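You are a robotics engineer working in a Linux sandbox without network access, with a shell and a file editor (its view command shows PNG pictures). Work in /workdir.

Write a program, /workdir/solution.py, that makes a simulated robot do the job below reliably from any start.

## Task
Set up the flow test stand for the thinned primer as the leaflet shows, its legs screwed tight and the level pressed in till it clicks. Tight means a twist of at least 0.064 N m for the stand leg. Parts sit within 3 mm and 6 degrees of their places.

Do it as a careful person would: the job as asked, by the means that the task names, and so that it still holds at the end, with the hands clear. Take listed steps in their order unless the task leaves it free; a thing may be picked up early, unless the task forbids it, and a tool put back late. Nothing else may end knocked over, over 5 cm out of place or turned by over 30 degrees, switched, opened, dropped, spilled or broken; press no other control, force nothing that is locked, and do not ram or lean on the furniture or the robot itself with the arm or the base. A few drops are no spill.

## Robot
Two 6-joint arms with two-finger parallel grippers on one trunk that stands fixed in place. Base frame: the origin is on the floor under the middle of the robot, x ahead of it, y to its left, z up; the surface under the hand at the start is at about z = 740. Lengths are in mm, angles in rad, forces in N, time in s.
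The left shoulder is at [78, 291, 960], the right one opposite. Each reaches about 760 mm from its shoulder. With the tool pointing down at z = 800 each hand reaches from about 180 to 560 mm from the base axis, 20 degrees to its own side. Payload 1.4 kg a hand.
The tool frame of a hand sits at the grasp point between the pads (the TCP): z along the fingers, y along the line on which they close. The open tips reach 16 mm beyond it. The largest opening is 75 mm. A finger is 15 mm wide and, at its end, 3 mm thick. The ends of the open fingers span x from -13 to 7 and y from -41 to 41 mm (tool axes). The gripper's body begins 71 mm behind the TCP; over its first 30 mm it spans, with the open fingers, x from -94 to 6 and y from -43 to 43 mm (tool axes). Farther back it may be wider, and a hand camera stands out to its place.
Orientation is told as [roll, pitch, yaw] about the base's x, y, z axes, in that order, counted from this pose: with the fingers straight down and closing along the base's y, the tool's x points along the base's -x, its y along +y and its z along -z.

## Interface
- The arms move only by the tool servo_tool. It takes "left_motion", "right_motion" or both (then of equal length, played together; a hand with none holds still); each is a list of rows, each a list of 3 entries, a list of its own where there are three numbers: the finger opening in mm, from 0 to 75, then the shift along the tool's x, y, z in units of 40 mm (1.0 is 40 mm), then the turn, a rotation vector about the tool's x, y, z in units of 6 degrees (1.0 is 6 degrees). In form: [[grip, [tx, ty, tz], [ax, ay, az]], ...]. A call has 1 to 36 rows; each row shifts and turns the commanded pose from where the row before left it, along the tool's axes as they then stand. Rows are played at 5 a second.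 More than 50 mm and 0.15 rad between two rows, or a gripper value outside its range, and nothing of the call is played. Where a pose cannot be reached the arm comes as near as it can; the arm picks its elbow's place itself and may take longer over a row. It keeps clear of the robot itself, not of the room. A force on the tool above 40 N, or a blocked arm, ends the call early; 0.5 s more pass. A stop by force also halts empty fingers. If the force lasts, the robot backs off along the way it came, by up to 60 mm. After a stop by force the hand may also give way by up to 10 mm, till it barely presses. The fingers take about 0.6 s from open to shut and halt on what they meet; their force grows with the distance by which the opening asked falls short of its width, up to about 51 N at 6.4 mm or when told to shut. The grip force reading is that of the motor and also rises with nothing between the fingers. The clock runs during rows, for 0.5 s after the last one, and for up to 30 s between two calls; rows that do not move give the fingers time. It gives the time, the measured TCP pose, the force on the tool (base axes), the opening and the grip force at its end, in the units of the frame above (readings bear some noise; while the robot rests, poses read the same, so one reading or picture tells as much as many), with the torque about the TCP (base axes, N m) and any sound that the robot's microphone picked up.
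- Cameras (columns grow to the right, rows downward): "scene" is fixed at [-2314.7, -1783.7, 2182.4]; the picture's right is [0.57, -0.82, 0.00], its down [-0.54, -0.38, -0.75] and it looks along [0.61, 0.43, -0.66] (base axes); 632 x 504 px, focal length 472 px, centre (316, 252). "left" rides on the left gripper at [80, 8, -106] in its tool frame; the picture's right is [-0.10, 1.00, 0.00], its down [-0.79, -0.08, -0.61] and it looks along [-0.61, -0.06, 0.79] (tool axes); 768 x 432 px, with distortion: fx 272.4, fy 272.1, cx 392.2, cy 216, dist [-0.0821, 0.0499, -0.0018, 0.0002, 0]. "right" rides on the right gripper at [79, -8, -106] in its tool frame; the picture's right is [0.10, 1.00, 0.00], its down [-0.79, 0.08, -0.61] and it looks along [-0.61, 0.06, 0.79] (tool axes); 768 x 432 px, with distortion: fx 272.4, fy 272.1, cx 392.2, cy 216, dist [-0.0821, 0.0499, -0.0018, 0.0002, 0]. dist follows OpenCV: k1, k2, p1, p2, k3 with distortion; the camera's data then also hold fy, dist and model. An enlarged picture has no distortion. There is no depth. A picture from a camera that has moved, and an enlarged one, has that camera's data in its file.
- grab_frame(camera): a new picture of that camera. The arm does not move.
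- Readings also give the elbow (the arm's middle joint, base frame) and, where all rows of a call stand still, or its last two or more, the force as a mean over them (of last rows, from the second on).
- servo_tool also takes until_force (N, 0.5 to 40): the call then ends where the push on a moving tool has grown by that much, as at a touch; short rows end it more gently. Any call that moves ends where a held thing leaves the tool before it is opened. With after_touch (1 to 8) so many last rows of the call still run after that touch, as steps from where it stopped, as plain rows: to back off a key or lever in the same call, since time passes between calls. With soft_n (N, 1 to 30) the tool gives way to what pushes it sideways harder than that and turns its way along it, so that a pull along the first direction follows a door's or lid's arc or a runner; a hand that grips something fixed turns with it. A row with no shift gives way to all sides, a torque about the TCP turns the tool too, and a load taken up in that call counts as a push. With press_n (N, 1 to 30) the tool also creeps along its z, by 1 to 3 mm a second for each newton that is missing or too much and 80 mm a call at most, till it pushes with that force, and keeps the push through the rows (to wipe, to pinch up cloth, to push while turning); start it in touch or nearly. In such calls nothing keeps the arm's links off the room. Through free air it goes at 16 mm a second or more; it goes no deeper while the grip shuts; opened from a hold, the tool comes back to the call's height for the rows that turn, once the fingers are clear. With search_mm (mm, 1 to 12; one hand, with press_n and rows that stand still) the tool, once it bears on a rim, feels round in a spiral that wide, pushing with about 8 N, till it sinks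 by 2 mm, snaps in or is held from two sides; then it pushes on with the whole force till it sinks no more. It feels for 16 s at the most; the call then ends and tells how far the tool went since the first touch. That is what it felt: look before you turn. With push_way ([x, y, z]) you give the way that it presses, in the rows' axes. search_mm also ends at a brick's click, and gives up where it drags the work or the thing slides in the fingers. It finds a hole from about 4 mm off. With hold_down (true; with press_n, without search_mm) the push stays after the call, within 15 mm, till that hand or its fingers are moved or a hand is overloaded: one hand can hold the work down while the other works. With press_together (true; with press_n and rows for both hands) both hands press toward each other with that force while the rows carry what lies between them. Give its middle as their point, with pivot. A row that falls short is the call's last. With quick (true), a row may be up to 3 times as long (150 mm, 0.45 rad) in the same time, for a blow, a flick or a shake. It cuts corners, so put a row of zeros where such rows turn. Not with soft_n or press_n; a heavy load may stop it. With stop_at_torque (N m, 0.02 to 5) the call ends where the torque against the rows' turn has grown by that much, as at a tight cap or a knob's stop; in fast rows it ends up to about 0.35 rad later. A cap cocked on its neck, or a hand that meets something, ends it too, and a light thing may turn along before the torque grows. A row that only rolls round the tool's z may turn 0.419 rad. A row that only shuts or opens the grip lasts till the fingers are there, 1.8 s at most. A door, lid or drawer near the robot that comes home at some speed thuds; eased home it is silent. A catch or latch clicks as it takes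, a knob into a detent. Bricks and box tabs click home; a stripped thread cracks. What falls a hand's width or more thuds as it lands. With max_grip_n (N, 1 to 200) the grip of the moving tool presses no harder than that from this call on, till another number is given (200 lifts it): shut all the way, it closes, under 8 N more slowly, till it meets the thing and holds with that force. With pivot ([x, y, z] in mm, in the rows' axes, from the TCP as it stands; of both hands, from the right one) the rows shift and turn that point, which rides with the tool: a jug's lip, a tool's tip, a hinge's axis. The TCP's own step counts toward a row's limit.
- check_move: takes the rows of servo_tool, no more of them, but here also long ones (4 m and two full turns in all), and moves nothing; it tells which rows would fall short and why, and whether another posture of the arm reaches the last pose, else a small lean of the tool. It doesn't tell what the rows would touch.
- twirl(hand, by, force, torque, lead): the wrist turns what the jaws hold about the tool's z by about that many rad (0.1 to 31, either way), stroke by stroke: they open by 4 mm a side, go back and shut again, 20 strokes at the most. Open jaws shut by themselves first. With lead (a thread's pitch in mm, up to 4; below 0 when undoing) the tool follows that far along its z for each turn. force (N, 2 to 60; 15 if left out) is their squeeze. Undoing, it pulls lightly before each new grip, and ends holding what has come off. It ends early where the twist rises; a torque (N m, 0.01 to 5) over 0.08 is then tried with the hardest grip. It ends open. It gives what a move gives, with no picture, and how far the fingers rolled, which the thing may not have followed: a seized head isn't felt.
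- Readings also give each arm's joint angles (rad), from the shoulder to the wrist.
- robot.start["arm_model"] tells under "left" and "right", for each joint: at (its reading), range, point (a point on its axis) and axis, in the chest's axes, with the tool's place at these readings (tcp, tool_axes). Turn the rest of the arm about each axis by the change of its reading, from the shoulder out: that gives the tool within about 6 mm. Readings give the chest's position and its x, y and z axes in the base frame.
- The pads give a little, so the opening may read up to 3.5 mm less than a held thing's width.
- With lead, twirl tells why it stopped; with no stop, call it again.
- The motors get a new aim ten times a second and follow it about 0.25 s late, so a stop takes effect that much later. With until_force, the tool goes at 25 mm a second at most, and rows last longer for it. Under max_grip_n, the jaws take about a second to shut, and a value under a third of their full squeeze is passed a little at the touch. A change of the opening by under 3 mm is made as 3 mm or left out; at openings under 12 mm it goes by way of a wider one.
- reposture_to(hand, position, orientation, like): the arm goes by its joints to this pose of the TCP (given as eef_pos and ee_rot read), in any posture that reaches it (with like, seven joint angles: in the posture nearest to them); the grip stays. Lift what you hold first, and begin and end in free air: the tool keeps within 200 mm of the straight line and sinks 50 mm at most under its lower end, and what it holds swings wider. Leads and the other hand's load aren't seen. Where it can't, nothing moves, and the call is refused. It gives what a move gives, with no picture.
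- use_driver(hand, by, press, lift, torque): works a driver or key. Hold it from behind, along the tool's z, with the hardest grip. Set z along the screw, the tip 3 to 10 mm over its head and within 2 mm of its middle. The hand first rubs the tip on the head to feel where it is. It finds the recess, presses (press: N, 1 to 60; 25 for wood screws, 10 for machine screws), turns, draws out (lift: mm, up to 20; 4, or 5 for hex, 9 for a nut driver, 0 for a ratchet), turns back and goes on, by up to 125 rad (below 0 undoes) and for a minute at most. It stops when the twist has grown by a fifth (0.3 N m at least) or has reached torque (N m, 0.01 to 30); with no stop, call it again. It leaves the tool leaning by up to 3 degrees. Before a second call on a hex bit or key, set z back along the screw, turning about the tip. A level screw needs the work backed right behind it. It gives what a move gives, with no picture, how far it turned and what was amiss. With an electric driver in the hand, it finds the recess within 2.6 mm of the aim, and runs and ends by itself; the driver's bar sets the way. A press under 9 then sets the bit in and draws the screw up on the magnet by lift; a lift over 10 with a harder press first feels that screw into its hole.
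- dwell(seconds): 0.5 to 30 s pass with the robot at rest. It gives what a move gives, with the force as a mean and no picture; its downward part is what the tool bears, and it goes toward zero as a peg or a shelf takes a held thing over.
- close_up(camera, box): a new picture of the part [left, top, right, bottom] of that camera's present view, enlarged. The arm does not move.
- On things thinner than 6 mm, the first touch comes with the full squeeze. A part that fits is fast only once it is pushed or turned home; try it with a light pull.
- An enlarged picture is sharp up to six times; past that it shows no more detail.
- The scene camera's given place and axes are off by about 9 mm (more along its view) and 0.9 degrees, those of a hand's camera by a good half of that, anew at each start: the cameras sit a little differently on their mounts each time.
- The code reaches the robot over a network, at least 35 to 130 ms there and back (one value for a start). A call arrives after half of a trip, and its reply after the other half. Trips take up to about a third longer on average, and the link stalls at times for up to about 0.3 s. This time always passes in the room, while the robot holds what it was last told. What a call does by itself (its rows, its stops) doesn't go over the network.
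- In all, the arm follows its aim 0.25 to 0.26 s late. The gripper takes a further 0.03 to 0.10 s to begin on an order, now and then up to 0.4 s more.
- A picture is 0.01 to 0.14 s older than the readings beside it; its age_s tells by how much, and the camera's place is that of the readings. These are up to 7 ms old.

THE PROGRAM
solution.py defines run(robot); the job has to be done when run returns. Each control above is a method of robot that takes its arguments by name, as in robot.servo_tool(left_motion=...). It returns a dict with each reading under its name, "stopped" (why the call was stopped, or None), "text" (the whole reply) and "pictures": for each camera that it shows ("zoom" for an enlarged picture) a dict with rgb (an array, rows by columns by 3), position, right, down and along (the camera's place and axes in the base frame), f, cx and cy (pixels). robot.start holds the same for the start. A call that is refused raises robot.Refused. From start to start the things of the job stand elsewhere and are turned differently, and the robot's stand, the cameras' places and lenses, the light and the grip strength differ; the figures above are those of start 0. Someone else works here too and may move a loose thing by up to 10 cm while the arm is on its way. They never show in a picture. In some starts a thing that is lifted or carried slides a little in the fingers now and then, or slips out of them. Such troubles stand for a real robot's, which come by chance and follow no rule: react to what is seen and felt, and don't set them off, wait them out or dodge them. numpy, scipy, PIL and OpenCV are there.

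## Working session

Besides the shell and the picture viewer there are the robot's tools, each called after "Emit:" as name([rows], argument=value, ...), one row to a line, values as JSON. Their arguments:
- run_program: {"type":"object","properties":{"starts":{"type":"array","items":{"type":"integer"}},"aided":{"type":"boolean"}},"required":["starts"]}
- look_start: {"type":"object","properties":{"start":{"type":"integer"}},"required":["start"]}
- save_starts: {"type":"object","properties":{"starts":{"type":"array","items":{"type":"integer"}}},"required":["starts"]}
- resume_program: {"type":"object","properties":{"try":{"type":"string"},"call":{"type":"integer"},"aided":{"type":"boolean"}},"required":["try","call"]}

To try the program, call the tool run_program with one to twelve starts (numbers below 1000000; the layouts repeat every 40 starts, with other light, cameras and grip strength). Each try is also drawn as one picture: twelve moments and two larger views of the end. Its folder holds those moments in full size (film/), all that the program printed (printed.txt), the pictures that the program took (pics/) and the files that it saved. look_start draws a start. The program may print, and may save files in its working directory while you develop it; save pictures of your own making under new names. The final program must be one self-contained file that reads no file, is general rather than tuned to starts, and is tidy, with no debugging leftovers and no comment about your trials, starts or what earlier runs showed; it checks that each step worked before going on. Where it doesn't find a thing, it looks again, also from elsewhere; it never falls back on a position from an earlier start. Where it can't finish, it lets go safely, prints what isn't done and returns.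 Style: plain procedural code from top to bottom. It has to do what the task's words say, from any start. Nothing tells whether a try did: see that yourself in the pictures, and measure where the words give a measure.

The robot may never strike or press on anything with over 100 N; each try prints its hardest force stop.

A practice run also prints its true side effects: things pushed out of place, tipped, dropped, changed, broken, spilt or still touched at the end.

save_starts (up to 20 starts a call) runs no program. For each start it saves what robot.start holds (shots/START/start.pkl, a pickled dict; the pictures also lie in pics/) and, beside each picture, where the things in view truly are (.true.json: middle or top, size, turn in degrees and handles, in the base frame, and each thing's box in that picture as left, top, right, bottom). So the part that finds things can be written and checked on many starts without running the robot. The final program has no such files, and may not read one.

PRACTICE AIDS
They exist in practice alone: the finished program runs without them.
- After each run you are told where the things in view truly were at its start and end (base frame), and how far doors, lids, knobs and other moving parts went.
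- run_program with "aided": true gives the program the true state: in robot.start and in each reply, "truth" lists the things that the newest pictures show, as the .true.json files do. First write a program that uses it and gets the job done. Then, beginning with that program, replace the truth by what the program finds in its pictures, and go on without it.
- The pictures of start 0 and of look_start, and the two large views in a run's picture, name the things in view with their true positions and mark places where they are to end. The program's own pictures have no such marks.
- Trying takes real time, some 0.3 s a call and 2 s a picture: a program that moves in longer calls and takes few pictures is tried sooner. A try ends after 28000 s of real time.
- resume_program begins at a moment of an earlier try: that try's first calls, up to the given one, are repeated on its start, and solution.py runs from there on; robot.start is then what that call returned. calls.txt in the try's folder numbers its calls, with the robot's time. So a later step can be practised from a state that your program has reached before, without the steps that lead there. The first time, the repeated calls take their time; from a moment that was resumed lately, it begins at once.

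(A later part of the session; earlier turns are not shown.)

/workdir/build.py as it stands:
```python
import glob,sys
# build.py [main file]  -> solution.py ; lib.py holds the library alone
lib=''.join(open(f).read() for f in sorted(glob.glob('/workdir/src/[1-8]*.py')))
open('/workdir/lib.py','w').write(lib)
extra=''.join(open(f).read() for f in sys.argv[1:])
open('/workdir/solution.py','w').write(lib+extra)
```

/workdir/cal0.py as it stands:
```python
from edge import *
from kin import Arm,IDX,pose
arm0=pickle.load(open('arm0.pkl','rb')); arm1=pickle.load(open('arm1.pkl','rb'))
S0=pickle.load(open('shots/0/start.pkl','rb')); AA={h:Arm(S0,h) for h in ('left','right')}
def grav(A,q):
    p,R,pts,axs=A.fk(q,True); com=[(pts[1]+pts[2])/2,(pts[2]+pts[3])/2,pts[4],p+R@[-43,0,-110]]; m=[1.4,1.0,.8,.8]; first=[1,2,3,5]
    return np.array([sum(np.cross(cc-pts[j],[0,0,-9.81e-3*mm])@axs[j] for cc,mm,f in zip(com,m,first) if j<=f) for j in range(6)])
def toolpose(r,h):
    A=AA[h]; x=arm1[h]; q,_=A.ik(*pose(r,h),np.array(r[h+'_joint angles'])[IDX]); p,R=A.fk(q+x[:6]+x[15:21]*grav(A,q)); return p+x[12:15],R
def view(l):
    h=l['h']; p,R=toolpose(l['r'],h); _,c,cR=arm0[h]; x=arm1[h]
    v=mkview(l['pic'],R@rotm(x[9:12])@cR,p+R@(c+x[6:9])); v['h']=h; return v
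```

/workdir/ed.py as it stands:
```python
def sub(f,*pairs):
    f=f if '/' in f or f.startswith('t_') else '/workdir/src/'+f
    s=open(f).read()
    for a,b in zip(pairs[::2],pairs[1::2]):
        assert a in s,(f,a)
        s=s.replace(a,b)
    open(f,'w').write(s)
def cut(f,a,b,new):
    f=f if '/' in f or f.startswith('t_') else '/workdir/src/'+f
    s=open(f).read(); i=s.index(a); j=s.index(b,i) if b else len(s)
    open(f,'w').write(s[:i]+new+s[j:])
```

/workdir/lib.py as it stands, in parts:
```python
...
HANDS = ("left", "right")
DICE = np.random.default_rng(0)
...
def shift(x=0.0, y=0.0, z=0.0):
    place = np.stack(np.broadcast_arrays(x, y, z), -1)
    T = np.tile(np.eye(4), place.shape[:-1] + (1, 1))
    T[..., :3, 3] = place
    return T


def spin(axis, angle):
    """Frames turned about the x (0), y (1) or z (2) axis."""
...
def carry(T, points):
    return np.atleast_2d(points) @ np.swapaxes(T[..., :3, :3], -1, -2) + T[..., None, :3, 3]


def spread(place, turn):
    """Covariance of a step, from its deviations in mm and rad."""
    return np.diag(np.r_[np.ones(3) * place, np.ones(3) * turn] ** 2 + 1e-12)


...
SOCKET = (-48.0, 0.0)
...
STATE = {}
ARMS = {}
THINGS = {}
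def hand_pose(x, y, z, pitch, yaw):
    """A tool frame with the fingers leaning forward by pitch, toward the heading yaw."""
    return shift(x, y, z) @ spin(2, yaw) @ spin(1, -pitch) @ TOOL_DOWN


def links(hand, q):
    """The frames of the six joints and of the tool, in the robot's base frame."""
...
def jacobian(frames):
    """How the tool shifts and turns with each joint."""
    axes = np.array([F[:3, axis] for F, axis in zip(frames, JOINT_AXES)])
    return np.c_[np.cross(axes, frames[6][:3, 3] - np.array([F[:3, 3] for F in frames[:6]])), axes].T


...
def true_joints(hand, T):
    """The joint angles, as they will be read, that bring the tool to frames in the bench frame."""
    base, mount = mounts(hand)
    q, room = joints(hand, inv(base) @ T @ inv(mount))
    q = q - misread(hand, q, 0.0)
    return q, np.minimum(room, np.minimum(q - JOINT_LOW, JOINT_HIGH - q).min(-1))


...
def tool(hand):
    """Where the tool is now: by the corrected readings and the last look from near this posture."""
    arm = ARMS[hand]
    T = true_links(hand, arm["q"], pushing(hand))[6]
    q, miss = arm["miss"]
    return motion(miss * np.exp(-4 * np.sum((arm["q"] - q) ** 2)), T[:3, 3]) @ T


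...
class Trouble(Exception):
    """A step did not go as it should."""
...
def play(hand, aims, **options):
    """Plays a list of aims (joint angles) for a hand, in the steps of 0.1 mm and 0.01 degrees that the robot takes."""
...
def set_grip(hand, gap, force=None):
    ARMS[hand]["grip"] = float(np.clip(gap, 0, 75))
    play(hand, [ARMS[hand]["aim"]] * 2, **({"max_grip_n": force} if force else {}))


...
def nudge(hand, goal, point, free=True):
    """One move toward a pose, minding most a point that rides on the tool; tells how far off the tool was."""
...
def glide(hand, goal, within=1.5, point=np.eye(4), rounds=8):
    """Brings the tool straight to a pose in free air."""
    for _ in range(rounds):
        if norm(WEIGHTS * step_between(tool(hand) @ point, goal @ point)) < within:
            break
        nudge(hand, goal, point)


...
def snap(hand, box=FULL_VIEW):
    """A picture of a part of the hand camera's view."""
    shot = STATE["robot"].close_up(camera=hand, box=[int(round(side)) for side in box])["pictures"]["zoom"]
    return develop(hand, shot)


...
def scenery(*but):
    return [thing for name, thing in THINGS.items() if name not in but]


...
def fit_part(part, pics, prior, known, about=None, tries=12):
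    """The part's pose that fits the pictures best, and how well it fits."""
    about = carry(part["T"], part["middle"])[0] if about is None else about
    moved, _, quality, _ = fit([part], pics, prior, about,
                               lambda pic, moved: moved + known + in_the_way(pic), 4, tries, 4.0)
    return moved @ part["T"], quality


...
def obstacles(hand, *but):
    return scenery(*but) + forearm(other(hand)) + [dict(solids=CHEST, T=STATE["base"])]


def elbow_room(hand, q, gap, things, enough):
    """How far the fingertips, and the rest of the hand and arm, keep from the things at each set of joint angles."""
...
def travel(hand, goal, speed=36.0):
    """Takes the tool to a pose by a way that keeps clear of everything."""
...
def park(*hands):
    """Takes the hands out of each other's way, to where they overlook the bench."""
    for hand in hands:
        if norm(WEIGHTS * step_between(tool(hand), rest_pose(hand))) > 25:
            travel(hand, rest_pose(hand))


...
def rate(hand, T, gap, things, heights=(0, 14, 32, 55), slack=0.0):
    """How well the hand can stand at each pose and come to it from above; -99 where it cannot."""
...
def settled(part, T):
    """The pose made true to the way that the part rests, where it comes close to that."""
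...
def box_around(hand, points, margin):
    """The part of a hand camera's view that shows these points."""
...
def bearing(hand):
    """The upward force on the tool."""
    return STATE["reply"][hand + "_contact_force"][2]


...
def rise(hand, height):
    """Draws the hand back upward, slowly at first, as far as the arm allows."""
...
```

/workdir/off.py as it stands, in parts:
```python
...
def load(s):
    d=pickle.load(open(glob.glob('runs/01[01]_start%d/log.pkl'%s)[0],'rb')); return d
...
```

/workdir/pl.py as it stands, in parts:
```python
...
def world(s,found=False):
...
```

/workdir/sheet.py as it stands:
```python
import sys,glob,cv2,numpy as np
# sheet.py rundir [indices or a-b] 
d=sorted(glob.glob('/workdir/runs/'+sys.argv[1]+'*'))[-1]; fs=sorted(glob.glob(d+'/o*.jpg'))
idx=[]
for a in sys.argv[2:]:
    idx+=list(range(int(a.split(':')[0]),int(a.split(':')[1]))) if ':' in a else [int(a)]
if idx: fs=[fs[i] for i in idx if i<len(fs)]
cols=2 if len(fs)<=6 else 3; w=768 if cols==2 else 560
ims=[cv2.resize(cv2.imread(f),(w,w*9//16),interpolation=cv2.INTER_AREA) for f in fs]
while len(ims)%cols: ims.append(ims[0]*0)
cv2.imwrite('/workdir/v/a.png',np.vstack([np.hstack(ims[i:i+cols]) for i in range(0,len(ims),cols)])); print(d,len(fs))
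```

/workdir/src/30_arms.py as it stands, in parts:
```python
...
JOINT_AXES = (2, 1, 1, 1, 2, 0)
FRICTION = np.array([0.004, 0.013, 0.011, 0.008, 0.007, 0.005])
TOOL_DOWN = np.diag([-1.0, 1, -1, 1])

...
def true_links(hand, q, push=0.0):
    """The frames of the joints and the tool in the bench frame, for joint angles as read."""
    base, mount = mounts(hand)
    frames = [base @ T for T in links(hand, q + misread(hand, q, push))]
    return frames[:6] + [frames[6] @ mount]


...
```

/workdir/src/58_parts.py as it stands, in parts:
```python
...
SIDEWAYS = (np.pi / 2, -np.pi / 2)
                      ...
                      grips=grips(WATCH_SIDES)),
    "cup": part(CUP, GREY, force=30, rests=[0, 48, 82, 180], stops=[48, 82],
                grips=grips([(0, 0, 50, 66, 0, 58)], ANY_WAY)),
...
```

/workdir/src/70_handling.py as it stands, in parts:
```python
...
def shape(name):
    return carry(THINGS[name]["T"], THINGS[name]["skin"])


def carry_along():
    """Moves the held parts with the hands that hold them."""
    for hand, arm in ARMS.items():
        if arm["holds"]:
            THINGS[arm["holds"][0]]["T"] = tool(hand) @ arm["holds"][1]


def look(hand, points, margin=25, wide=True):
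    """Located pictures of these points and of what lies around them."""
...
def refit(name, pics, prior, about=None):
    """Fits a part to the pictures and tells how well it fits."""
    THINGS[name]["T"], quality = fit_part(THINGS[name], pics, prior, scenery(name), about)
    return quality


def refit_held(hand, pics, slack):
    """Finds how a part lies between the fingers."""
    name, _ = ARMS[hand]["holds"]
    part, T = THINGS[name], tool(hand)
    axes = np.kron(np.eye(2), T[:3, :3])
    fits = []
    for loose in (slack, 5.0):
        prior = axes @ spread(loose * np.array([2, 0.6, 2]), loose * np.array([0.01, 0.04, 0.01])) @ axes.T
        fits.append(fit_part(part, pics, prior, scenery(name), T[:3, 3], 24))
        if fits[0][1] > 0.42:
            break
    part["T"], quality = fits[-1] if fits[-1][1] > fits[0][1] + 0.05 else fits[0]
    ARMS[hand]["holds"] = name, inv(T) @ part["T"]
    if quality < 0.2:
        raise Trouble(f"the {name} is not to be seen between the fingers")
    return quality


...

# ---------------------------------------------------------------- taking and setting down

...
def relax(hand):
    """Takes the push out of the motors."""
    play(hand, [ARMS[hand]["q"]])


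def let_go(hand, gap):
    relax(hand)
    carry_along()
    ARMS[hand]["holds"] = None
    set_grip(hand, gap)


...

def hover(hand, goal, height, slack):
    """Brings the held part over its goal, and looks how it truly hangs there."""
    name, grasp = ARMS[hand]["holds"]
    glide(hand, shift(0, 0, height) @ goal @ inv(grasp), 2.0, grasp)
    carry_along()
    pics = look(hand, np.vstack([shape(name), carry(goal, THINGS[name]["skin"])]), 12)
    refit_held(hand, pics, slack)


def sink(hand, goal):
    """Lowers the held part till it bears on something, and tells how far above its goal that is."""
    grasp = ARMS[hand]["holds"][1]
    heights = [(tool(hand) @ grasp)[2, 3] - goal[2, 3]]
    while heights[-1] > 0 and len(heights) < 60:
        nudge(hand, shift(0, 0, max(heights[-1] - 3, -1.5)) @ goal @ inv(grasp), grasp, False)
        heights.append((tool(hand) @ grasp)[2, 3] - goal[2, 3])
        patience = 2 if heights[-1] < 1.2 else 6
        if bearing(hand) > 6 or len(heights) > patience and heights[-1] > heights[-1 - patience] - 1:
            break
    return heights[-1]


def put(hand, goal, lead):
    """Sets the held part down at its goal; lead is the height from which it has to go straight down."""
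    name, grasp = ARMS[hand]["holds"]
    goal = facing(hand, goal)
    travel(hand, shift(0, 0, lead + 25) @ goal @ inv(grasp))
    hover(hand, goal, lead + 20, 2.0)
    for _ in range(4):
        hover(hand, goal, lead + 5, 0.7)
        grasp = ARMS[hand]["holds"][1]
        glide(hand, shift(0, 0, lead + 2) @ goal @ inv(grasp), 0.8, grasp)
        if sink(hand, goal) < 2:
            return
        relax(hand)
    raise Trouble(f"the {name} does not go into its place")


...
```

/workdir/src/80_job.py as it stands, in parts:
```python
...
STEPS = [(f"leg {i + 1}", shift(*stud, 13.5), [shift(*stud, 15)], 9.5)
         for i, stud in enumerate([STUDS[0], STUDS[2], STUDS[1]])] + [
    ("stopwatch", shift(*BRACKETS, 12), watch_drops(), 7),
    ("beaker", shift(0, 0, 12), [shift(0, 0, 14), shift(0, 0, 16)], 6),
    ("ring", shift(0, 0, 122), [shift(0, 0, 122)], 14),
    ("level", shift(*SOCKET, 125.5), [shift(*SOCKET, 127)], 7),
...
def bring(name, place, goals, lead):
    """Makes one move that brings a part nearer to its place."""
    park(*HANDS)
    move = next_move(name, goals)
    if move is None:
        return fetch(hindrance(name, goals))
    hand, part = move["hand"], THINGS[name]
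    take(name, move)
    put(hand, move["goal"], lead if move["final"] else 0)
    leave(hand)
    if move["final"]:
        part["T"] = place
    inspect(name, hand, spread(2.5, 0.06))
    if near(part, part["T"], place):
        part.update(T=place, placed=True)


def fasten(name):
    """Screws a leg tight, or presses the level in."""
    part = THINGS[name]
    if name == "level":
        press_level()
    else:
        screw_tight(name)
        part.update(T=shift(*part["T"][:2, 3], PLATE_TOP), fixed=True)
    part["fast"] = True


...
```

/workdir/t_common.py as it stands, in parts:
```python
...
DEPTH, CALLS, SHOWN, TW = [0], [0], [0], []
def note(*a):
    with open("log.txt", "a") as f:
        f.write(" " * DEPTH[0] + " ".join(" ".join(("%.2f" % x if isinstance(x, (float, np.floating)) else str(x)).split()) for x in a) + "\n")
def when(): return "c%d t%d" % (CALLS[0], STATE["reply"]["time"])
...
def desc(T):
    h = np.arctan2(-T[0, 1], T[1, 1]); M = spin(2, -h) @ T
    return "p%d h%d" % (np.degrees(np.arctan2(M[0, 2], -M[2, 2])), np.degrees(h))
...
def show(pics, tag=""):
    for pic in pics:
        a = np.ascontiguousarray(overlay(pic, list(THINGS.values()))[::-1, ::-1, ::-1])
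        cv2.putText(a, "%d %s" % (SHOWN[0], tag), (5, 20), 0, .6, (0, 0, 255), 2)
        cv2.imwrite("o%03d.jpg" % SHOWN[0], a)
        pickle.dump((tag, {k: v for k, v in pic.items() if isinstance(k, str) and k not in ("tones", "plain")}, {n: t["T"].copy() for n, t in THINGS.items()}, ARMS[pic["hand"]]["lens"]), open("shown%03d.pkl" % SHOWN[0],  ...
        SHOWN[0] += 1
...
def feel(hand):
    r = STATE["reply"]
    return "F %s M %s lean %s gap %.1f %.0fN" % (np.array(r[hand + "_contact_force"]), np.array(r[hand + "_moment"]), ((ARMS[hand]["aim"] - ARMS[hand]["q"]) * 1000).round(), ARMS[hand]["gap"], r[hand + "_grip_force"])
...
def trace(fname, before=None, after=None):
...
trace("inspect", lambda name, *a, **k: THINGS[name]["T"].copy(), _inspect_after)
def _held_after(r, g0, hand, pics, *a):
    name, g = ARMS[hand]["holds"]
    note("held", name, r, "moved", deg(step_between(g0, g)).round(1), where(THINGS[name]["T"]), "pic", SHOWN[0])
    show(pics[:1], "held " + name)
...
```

```bash
cd /workdir; W=170 ./lg 035_start5 | sed -n '/take leg 3/,/find_all/p' | head -24;  python3 sheet.py 035_start5 11 12 13 15
```

```text
  take leg 3 left 18 p19 h-10 grip at [ -3. -1. 109.] final c229 t471
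   inspect leg 3 [0.53 0.52] (-149.7 240.1 5.9 t0 h-54) moved [ 0.5 0.1 0. 0.1 0. -29.1] pic 10
  took F [-0.1 0.7 -0.9] M [ 0.02 0. -0.01] lean [ -2. -11. -17. 13. 3. 2.] gap 16.9 26N
   put (-22.8 48.9 15.0 t0 h-45) p19 h-29 c239 t490
   held leg 3 0.48 moved [ 0.4 -0.3 3. 0.1 0.5 -0. ] (-23.5 48.4 40.0 t1 h-45) pic 11
   held leg 3 0.46 moved [ 0.1 0. 0. -0. 0.1 0. ] (-23.8 49.4 27.5 t2 h-45) pic 12
   sink 10.66 in 6 [ 2.8 -2.2 10.7 -0.3 -0.1 -0.1] F [ 1.7 -2.7 6.5] M [-0.04 0.01 -0.02] lean [11. 30. 28. 41. 23. 8.] gap 16.7 29N
   held leg 3 0.32 moved [-0.9 -0.3 -1.1 0.1 -0.6 -0. ] (-22.3 49.2 30.4 t0 h-45) pic 13
   sink 12.15 in 3 [ 2.1 -1.1 12.1 -0.5 -0.7 -0.1] F [1.2 0. 7.1] M [ 0.04 0. -0.07] lean [-7. 32. 20. 22. -5. -7.] gap 16.7 28N
   held leg 3 0.32 moved [-0. -0. -0.5 0. -0.4 -0. ] (-23.3 49.5 28.3 t1 h-45) pic 14
   sink 12.24 in 3 [ 1.4 -0.5 12.2 -0.3 -0.7 0. ] F [-0.7 -0.2 6.5] M [ 0.03 0.05 -0.01] lean [-3. 37. 8. -6. -4. -0.] gap 16.7 28N
   held leg 3 0.34 moved [ 1.8 -0.1 -1.1 0. 1.1 -0. ] (-23.3 49.6 28.6 t0 h-45) pic 15
   sink 12.67 in 2 [ 2.7 -1.8 12.7 -0.1 -0.1 -0. ] F [-0.4 0.4 7.4] M [0.02 0. 0. ] lean [-4. 27. 22. 11. -2. 3.] gap 16.7 28N
  TROUBLE in put the leg 3 does not go into its place c311 t562
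free_hands c311 t562
 lay_down left c313 t566
   put (50.0 370.0 0.0 t0 h-0) p20 h15 c313 t566
   held leg 3 0.36 moved [ 1. 0.1 0.2 -0.1 1. 0. ] (50.6 368.9 19.6 t1 h0) pic 16
   held leg 3 0.37 moved [ 3.6 1.2 -1.1 -0.6 1.5 0.2] (48.6 369.6 10.8 t1 h0) pic 17
   sink 4.57 in 1 [ 0.2 -0.1 4.6 -0.3 0.1 0. ] F [-2.3 -0.6 17.3] M [ 0.04 0. -0.02] lean [ -6. 26. 10. -17. 7. -3.] gap 16.7 29N
   held leg 3 0.57 moved [ 4.4 0.5 6.9 -0.2 1.1 0.1] (48.1 369.5 -2.8 t2 h0) pic 18
   sink -0.73 in 0 [-1.9 -1.1 -0.7 -0.6 1.5 -0. ] F [1.2 0.2 4.7] M [-0.02 -0.12 0.01] lean [ -2. -21. 2. -13. 11. 8.] gap 16.7 28N
find_all c354 t623
  take leg 3 left 18 p29 h13 grip at [ -5. 0. 108.] final c378 t660
/workdir/runs/035_start5 4
```

View /workdir/v/a.png

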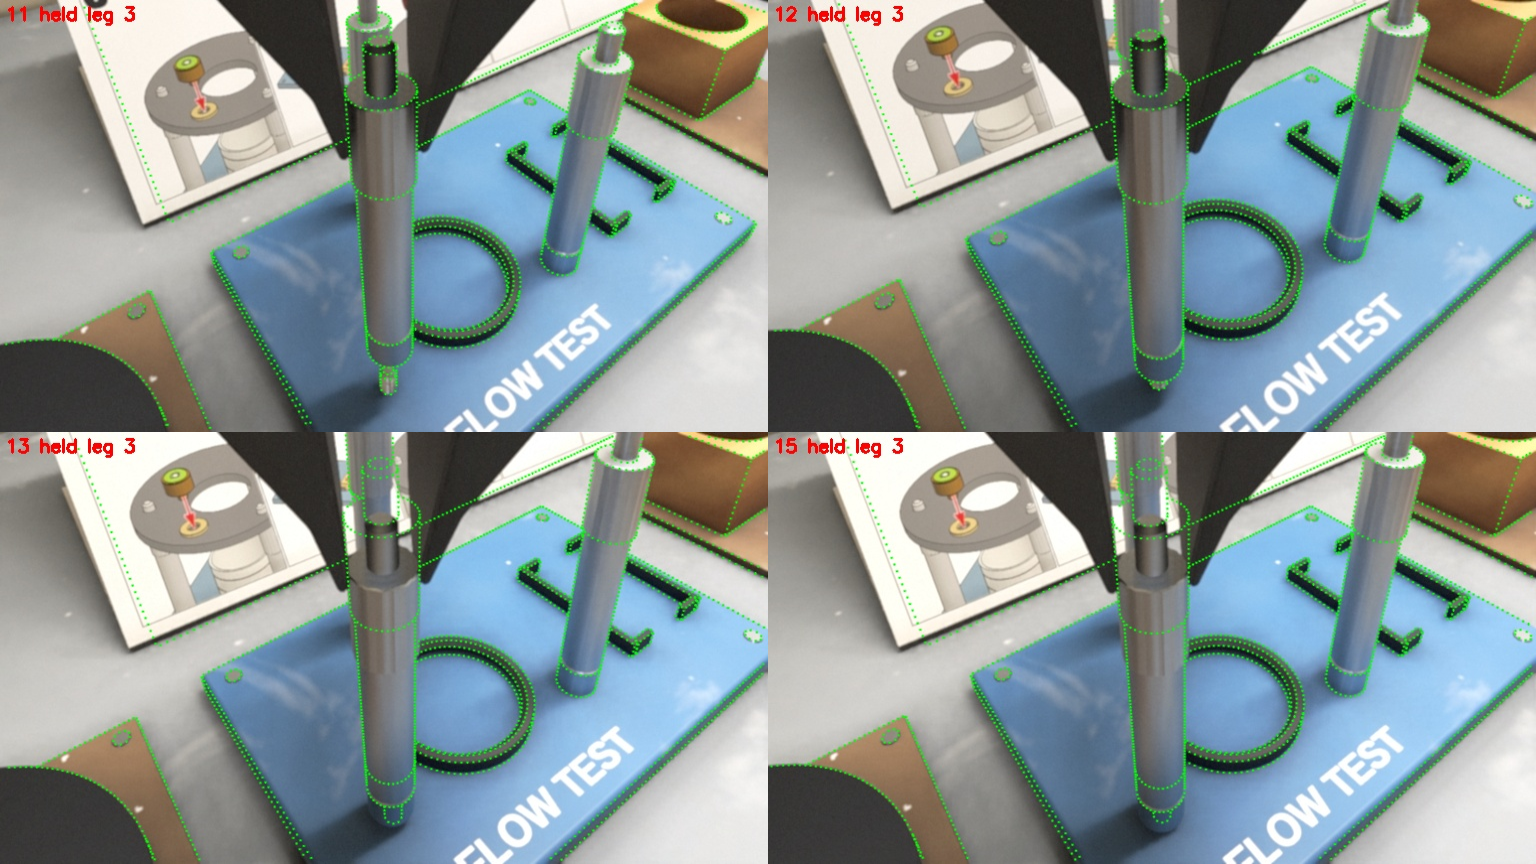

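```bash
cd /workdir; python3 sheet.py 035_start0 51 52 53 54
```

```text
/workdir/runs/035_start0 4
```

View /workdir/v/a.png

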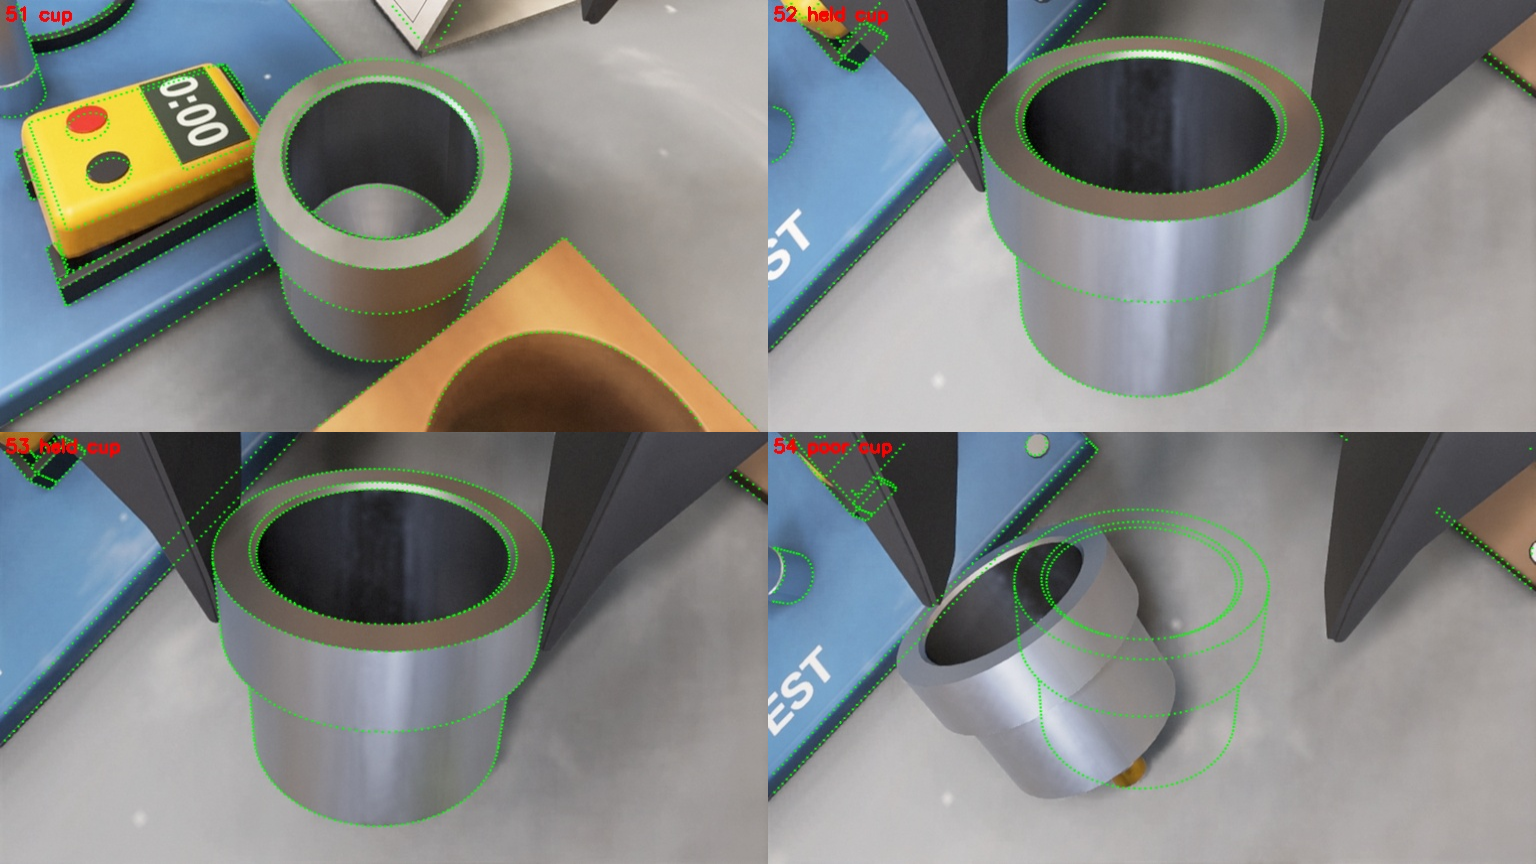

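```bash
cd /workdir; python3 - <<'E'
from ed import *
cut('70_handling.py','def refit_held','# ---------------------------------------------------------------- taking','''def refit_held(hand, pics):
    """Finds how a part lies between the fingers, where it may have slid down."""
    name, _ = ARMS[hand]["holds"]
    part, T = THINGS[name], tool(hand)
    axes = np.kron(np.eye(2), T[:3, :3])
    prior = axes @ spread([2.5, 1, 2.5], [0.015, 0.07, 0.015]) @ axes.T
    best, quality = part["T"], 0.0
    for slide in (0, 6, 12, 18):
        fitted = fit_part(dict(part, T=shift(0, 0, -slide) @ part["T"]), pics, prior, scenery(name), T[:3, 3], 16)
        if fitted[1] > quality + 0.03:
            best, quality = fitted
    part["T"] = best
    ARMS[hand]["holds"] = name, inv(T) @ best
    if quality < 0.2:
        raise Trouble(f"the {name} is not to be seen between the fingers")
    return quality


def inspect(name, hand, prior, settle=True):
    """Looks closely at a part that rests near the hand."""
    pics = look(hand, shape(name))
    if refit(name, pics, prior) < 0.27:
        raise Trouble(f"the {name} is not where it should be")
    if settle:
        THINGS[name]["T"] = settled(THINGS[name], THINGS[name]["T"])
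        refit(name, pics, spread([1.5, 1.5, 0.1], [0.002, 0.002, 0.02]))
    return pics


''')
cut('70_handling.py','def hover','def sink','''def check_hold(hand, goal):
    """Looks how the held part truly hangs, and tells how far above its goal."""
    name, _ = ARMS[hand]["holds"]
    carry_along()
    refit_held(hand, look(hand, np.vstack([shape(name), carry(goal, THINGS[name]["skin"])]), 12))
    return THINGS[name]["T"][2, 3] - goal[2, 3]


def hover(hand, goal, height, within):
    """Brings the held part over its goal."""
    grasp = ARMS[hand]["holds"][1]
    glide(hand, shift(0, 0, height) @ goal @ inv(grasp), within, grasp)


''')
cut('70_handling.py','    hover(hand, goal, lead + 20, 2.0)','    raise Trouble(f"the {name} does not go into','''    check_hold(hand, goal)
    for _ in range(4):
        hover(hand, goal, lead + 5, 2.0)
        check_hold(hand, goal)
        hover(hand, goal, lead + 2, 0.8)
        if sink(hand, goal) < 2:
            return
        relax(hand)
        if check_hold(hand, goal) < 2:
            return
''')
sub('80_job.py','''    inspect(name, hand, spread(2.5, 0.06))
    if near''','''    inspect(name, hand, spread(2.5, 0.06), not move["final"])
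    if near''')
sub('58_parts.py','stops=[48, 82]','stops=[0, 82, 48]')
sub('80_job.py','def fasten(name):','''def pinches(hand):
    """Level tool poses with one finger over the level and one under the ring, each with its merit."""
    poses = np.array([hand_pose(*SOCKET, 134.5, np.pi / 2, heading) @ spin(2, roll) @ shift(2, 0, -6)
                      for heading in np.radians(np.arange(-70, 71, 10)) for roll in SIDEWAYS])
    worst = np.ones((3, len(poses)))
    for back in (0, 20, 40, 60):
        q, room = true_joints(hand, poses @ shift(0, 0, -back))
        tips, body = elbow_room(hand, q, 42, obstacles(hand), (5, 20))
        worst = np.minimum(worst, [room / 0.3, tips / 5, body / 20])
    return [(merit + 0.1 * STATE["whim"] * DICE.normal(), hand, pose)
            for merit, pose in zip(worst.min(0) + 0.1 * worst.sum(0) + 0.1 * poses[:, 0, 2], poses) if merit > 0.45]


def press_level():
    """Squeezes the level and the ring together till it clicks; so held, the ring cannot tip off its legs."""
    park(*HANDS)
    choices = pinches("left") + pinches("right")
    if not choices:
        raise Trouble("no hand gets at the level to press it")
    _, hand, pose = max(choices, key=lambda choice: choice[0])
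    set_grip(hand, 42)
    travel(hand, pose @ shift(0, 0, -60))
    inspect("level", hand, spread(1.5, 0.03), False)
    for back, within in ((30, 2.0), (0, 0.8)):
        glide(hand, pose @ shift(0, 0, -back), within)
    STATE["heard"] = ""
    for force in (20, 35, 200):
        if "click" not in STATE["heard"]:
            set_grip(hand, 0, force)
    clicked = "click" in STATE["heard"]
    let_go(hand, 42)
    glide(hand, pose @ shift(0, 0, -60), 5.0)
    inspect("level", hand, spread(1.5, 0.03), False)
    if not clicked:
        raise Trouble("the level does not click")


def fasten(name):''')
sub('t_common.py','''def _held_after(r, g0, hand, pics, *a):''','''trace("set_grip", None, lambda r, k, hand, gap, force=None: force and DEPTH[0] and THINGS.get("level", {}).get("placed") and note("grip", force, feel(hand), when()))
def _held_after(r, g0, hand, pics, *a):''')
E
python3 build.py; cat > pn.py <<'E'
from pl import *
for s in range(20):
    world(s,True)
    for n,g,_,_ in STEPS[:7]: THINGS[n].update(T=g,placed=True)
    c=sorted(pinches('left')+pinches('right'),key=lambda c:-c[0])
    print(s,inv(STATE['base'])[:2,3].round(),len(c),[(round(m,2),h[0],int(np.degrees(np.arctan2(P[1,2],P[0,2]))),int(round(P[2,1]))) for m,h,P in c[:4]])
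E
python3 pn.py | sed 's/np.float64//g'; grep -n "sound" -r runs/034_start0/log.txt runs/033_start0/log.txt | head -3
```

```text
0 [478.   5.] 0 []
1 [539.  45.] 0 []
2 [589. -10.] 12 [((0.97), 'r', -10, -1), ((0.95), 'l', 20, 1), ((0.91), 'r', -20, -1), ((0.88), 'r', -20, 1)]
3 [526. 105.] 0 []
4 [583.  14.] 10 [((0.91), 'l', 20, 1), ((0.82), 'l', 10, 1), ((0.76), 'r', -20, -1), ((0.7), 'l', 0, 1)]
5 [473.  48.] 0 []
6 [470. 114.] 0 []
7 [525.  -7.] 0 []
8 [524.  94.] 0 []
9 [470. 156.] 0 []
10 [479. 112.] 0 []
11 [437. 103.] 0 []
12 [536.   1.] 0 []
13 [530.  34.] 0 []
14 [477.  49.] 0 []
15 [528. -14.] 0 []
16 [587. 148.] 13 [((1.0), 'r', 20, 1), ((0.98), 'l', 29, 1), ((0.97), 'r', 40, -1), ((0.96), 'r', 10, 1)]
17 [577.   6.] 8 [((0.79), 'l', 20, 1), ((0.67), 'r', -20, -1), ((0.61), 'l', 10, 1), ((0.59), 'l', 0, 1)]
18 [480. 150.] 0 []
19 [578.  40.] 6 [((1.01), 'l', 20, 1), ((0.81), 'l', 10, 1), ((0.6), 'l', 29, -1), ((0.54), 'r', -20, -1)]
```

```bash
cd /workdir; cat stiff.py; ls runs/*/moves.pkl; python3 stiff.py 2>&1 | tail -30
```

```text
from cal0 import *
D=pickle.load(open('runs/008_start0/log.pkl','rb'))['log']+pickle.load(open('runs/006_start0/log.pkl','rb'))['log']
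for h in ('left','right'):
    A=AA[h]; X=[];T=[];G=[]
    for l in D:
        if l['h']!=h or l['tag']=='z': continue
        q,_=A.ik(*pose(l['r'],h),l['qc']); p,R,pts,axs=A.fk(q,True); J=np.r_[np.cross(axs,p-pts).T/1000,axs.T]
        T.append(J.T@np.r_[l['r'][h+'_contact_force'],l['r'][h+'_moment']]); X.append(l['qc']-q); G.append(grav(A,q))
    X=np.array(X);T=np.array(T);G=np.array(G)
    for j in range(6):
        M=np.c_[X[:,j],np.ones(len(X)),G[:,j]]; c=np.linalg.lstsq(M,T[:,j],rcond=None)[0]
        print(h,j,c,'res',(M@c-T[:,j]).std().round(3),'|',np.round(1000*np.sort(X[:,j])[::3]).astype(int))
runs/027_start0/moves.pkl
runs/028_start0/moves.pkl
runs/029_start0/moves.pkl
runs/034_start0/moves.pkl
left 0 [-49.1   0.    0. ] res 0.31 | [-22  -5  -4  -3  -2   0   0   1   2   3   4   8]
left 1 [ 2.5  -0.59  0.06] res 0.421 | [-19 -16 -12 -10  -7   0   5   9  12  13  22  36]
left 2 [-16.11   0.41  -0.07] res 0.44 | [-59 -19 -13  -9  -7  -2   1   4   6   7  16  21]
left 3 [-6.59  0.28 -0.39] res 0.396 | [-114  -15  -11   -7   -5   -2    0    1    3    5   10   37]
left 4 [-4.57 -0.01 -0.43] res 0.088 | [-13  -8  -8  -7  -5  -4  -2   4   6   7  10  22]
left 5 [ -8.39   0.01 -34.24] res 0.063 | [-167   -8   -6   -5   -4   -3   -1    0    5    5    9   11]
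right 0 [-9.7   0.02  0.  ] res 0.18 | [-9 -5 -4 -2 -1  0  0  3  4  5  8]
right 1 [ 6.63  0.3  -0.03] res 0.219 | [-19 -16 -13 -12  -8   0   4   8  11  13  18]
right 2 [-9.84  0.66 -0.12] res 0.39 | [-28 -14  -9  -6  -3   2   3   6   7  11  18]
right 3 [ 6.2   0.19 -0.36] res 0.302 | [-14 -11  -9  -5  -4  -1   0   2   5   6  11]
right 4 [ 2.55 -0.01 -1.23] res 0.061 | [-10  -7  -6  -5   0   1   2   3   4   6   8]
right 5 [-3.14 -0.   68.41] res 0.03 | [-11  -9  -7  -5  -4  -3   3   4   9   9  11]
```

```bash
cd /workdir; cat > stiff2.py <<'E'
from off import *
M=pickle.load(open('runs/034_start0/moves.pkl','rb'))+pickle.load(open('runs/029_start0/moves.pkl','rb'))+pickle.load(open('runs/028_start0/moves.pkl','rb'))+pickle.load(open('runs/027_start0/moves.pkl','rb'))
X=[];T=[]
for h,q,aim,w,t in M:
    J=jacobian(links(h,q)); J[:3]/=1000
    X.append(aim-q); T.append(J.T@w)
X=np.array(X);T=np.array(T); print(len(X))
for j in range(6):
    o=np.argsort(X[:,j]); pick=np.r_[o[:6],o[len(o)//2],o[-8:]]
    print(j,' '.join('%d:%.2f'%(X[i,j]*1000,T[i,j]) for i in pick))
E
python3 stiff2.py
```

```text
269
0 -7:0.29 -7:0.16 -7:-0.11 -7:0.05 -6:0.28 -6:0.43 0:-0.05 5:-0.35 5:-0.05 6:-0.38 6:0.02 6:0.14 6:-0.76 6:0.11 13:-0.10
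1 -22:-0.05 -21:0.42 -20:0.01 -20:0.09 -20:0.47 -20:0.37 4:0.15 19:-0.18 19:0.24 20:-0.22 20:0.34 21:0.42 21:0.54 22:0.09 27:0.40
2 -38:0.51 -26:0.66 -24:0.22 -24:0.70 -23:-0.08 -22:0.39 1:0.81 20:-0.87 20:0.55 21:0.88 23:0.09 23:-0.41 25:-0.88 27:0.38 31:0.85
3 -26:-0.17 -26:-0.23 -23:0.13 -21:0.24 -18:0.41 -16:0.57 0:-0.17 25:0.43 26:0.37 27:0.17 28:0.19 29:-0.01 29:-0.40 38:0.23 41:0.26
4 -33:0.20 -27:-0.03 -24:0.10 -21:0.24 -20:-0.01 -20:-0.15 -3:0.01 10:-0.10 10:0.04 10:0.05 10:-0.05 10:0.03 11:0.08 11:0.12 11:0.16
5 -12:0.03 -9:0.11 -7:0.01 -7:-0.01 -7:0.18 -7:0.06 2:0.03 31:-0.24 37:-0.26 37:-0.26 38:-0.32 46:-0.43 61:-0.59 65:-0.56 68:-0.61
```

```bash
cd /workdir; python3 - <<'E'
from ed import *
cut('80_job.py','def pinches(hand):','def fasten(name):','''def fingertip_pose(hand, points, force):
    """The best pose for bearing down on one of the points with the shut fingers, and its merit."""
    poses = np.array([hand_pose(*point, pitch, heading) @ inv(FINGERTIP) for point in points
                      for pitch in np.radians(np.arange(0, 61, 5)) for heading in np.radians(np.arange(-120, 121, 10))])
    merit = rate(hand, shift(0, 0, 5) @ poses, 0, obstacles(hand))
    frames = true_links(hand, true_joints(hand, poses)[0])
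    for link in (3, 4):
        lever = np.cross((poses @ FINGERTIP - frames[link])[:, :3, 3], frames[link][:, :3, JOINT_AXES[link]])
        merit -= force * np.abs(lever[:, 2]) / 1000
    merit += STATE["whim"] * DICE.normal(size=len(merit)) / 3
    return merit.max(), hand, poses[merit.argmax()]


def bear_down(hand, force):
    """Aims the motors so that the fingertips push straight down with that force."""
    arm = ARMS[hand]
    frames = links(hand, arm["q"])
    lean = -force * jacobian(frames[:6] + [frames[6] @ FINGERTIP])[2] / STIFFNESS
    play(hand, np.linspace(arm["aim"], arm["q"] + lean + np.clip(lean, -FRICTION, FRICTION), 5)[1:])


def touch_down(hand, pose):
    """Lowers the shut fingers till they rest on something."""
    for height, within in ((14, 2.0), (5, 1.0)):
        glide(hand, shift(0, 0, height) @ pose, within, FINGERTIP)
    for _ in range(10):
        height = (tool(hand) @ FINGERTIP - pose @ FINGERTIP)[2, 3]
        if bearing(hand) > 2.5 or height < -2:
            break
        nudge(hand, shift(0, 0, height - 2.5) @ pose, FINGERTIP, False)


def press_level():
    park(*HANDS)
    _, hand, pose = max((fingertip_pose(hand, [(*SOCKET, 147)], 30) for hand in HANDS), key=lambda choice: choice[0])
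    set_grip(hand, 0)
    travel(hand, shift(0, 0, 35) @ pose)
    inspect("level", hand, spread(1.5, 0.03), False)
    touch_down(hand, pose)
    STATE["heard"] = ""
    top = (tool(hand) @ FINGERTIP)[2, 3]
    for force in range(5, 38, 4):
        bear_down(hand, force)
        if "click" in STATE["heard"] or (tool(hand) @ FINGERTIP)[2, 3] < top - 9:
            break
    bear_down(hand, 0)
    rise(hand, 55)
    inspect("level", hand, spread(1.5, 0.03), False)
    inspect("ring", hand, spread(1.5, 0.03), False)
    if "click" not in STATE["heard"]:
        raise Trouble("the level does not click")


''')
sub('30_arms.py','TOOL_DOWN =','''STIFFNESS = np.array([80e3, 80e3, 80e3, 10e3, 10e3, 10e3])
FINGERTIP = shift(4, 0, 15.4)
TOOL_DOWN =''')
sub('t_common.py','def _held_after(','''def _bear_after(r, k, hand, force):
    note("bear", force, (tool(hand) @ FINGERTIP)[:3, 3], feel(hand), when())
    if force % 8 == 5: show([snap(hand, box_around(hand, shape("ring"), 10))], "bear %d" % force)
trace("bear_down", None, _bear_after)
trace("touch_down", None, lambda r, k, hand, pose: note("touch", hand, desc(pose), (tool(hand) @ FINGERTIP)[:3, 3], feel(hand), when()))
def _held_after(''')
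E
python3 build.py t_common.py; cat > pn.py <<'E'
from pl import *
for s in range(0,20):
    world(s,True)
    for n,g,_,_ in STEPS[:7]: THINGS[n].update(T=g,placed=True)
    t=time.time();c=[fingertip_pose(h,[(*SOCKET,147)],30) for h in HANDS]
    print(s,inv(STATE['base'])[:2,3].round(),[('%.1f'%m,h[0],desc(P)) for m,h,P in c],'%.1f'%(time.time()-t))
E
python3 pn.py
```

```text
0 [478.   5.] [('3.5', 'l', 'p14 h-40'), ('3.2', 'r', 'p19 h40')] 0.2
1 [539.  45.] [('2.7', 'l', 'p20 h-29'), ('1.3', 'r', 'p29 h40')] 0.1
2 [589. -10.] [('0.9', 'l', 'p35 h-29'), ('1.2', 'r', 'p35 h29')] 0.1
3 [526. 105.] [('3.8', 'l', 'p14 h-29'), ('0.5', 'r', 'p39 h40')] 0.1
4 [583.  14.] [('1.2', 'l', 'p35 h-29'), ('0.9', 'r', 'p35 h29')] 0.1
5 [473.  48.] [('3.9', 'l', 'p14 h-50'), ('2.5', 'r', 'p25 h40')] 0.2
6 [470. 114.] [('4.3', 'l', 'p10 h-29'), ('1.2', 'r', 'p29 h50')] 0.2
7 [525.  -7.] [('2.3', 'l', 'p25 h-29'), ('2.5', 'r', 'p25 h40')] 0.1
8 [524.  94.] [('3.7', 'l', 'p14 h-20'), ('0.8', 'r', 'p34 h40')] 0.1
9 [470. 156.] [('4.3', 'l', 'p10 h-20'), ('-0.2', 'r', 'p40 h70')] 0.2
10 [479. 112.] [('4.2', 'l', 'p10 h-29'), ('1.2', 'r', 'p29 h50')] 0.2
11 [437. 103.] [('4.3', 'l', 'p10 h-29'), ('1.4', 'r', 'p29 h90')] 0.2
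12 [536.   1.] [('2.1', 'l', 'p25 h-40'), ('2.1', 'r', 'p25 h29')] 0.1
13 [530.  34.] [('2.8', 'l', 'p20 h-29'), ('1.9', 'r', 'p29 h40')] 0.1
14 [477.  49.] [('3.9', 'l', 'p14 h-20'), ('2.5', 'r', 'p25 h40')] 0.1
15 [528. -14.] [('2.0', 'l', 'p25 h-40'), ('2.5', 'r', 'p25 h40')] 0.1
16 [587. 148.] [('2.6', 'l', 'p20 h-20'), ('-1.4', 'r', 'p54 h40')] 0.1
17 [577.   6.] [('1.2', 'l', 'p35 h-29'), ('1.2', 'r', 'p35 h29')] 0.1
18 [480. 150.] [('4.3', 'l', 'p10 h-20'), ('0.0', 'r', 'p40 h70')] 0.1
19 [578.  40.] [('1.9', 'l', 'p29 h-29'), ('0.5', 'r', 'p39 h40')] 0.1
```

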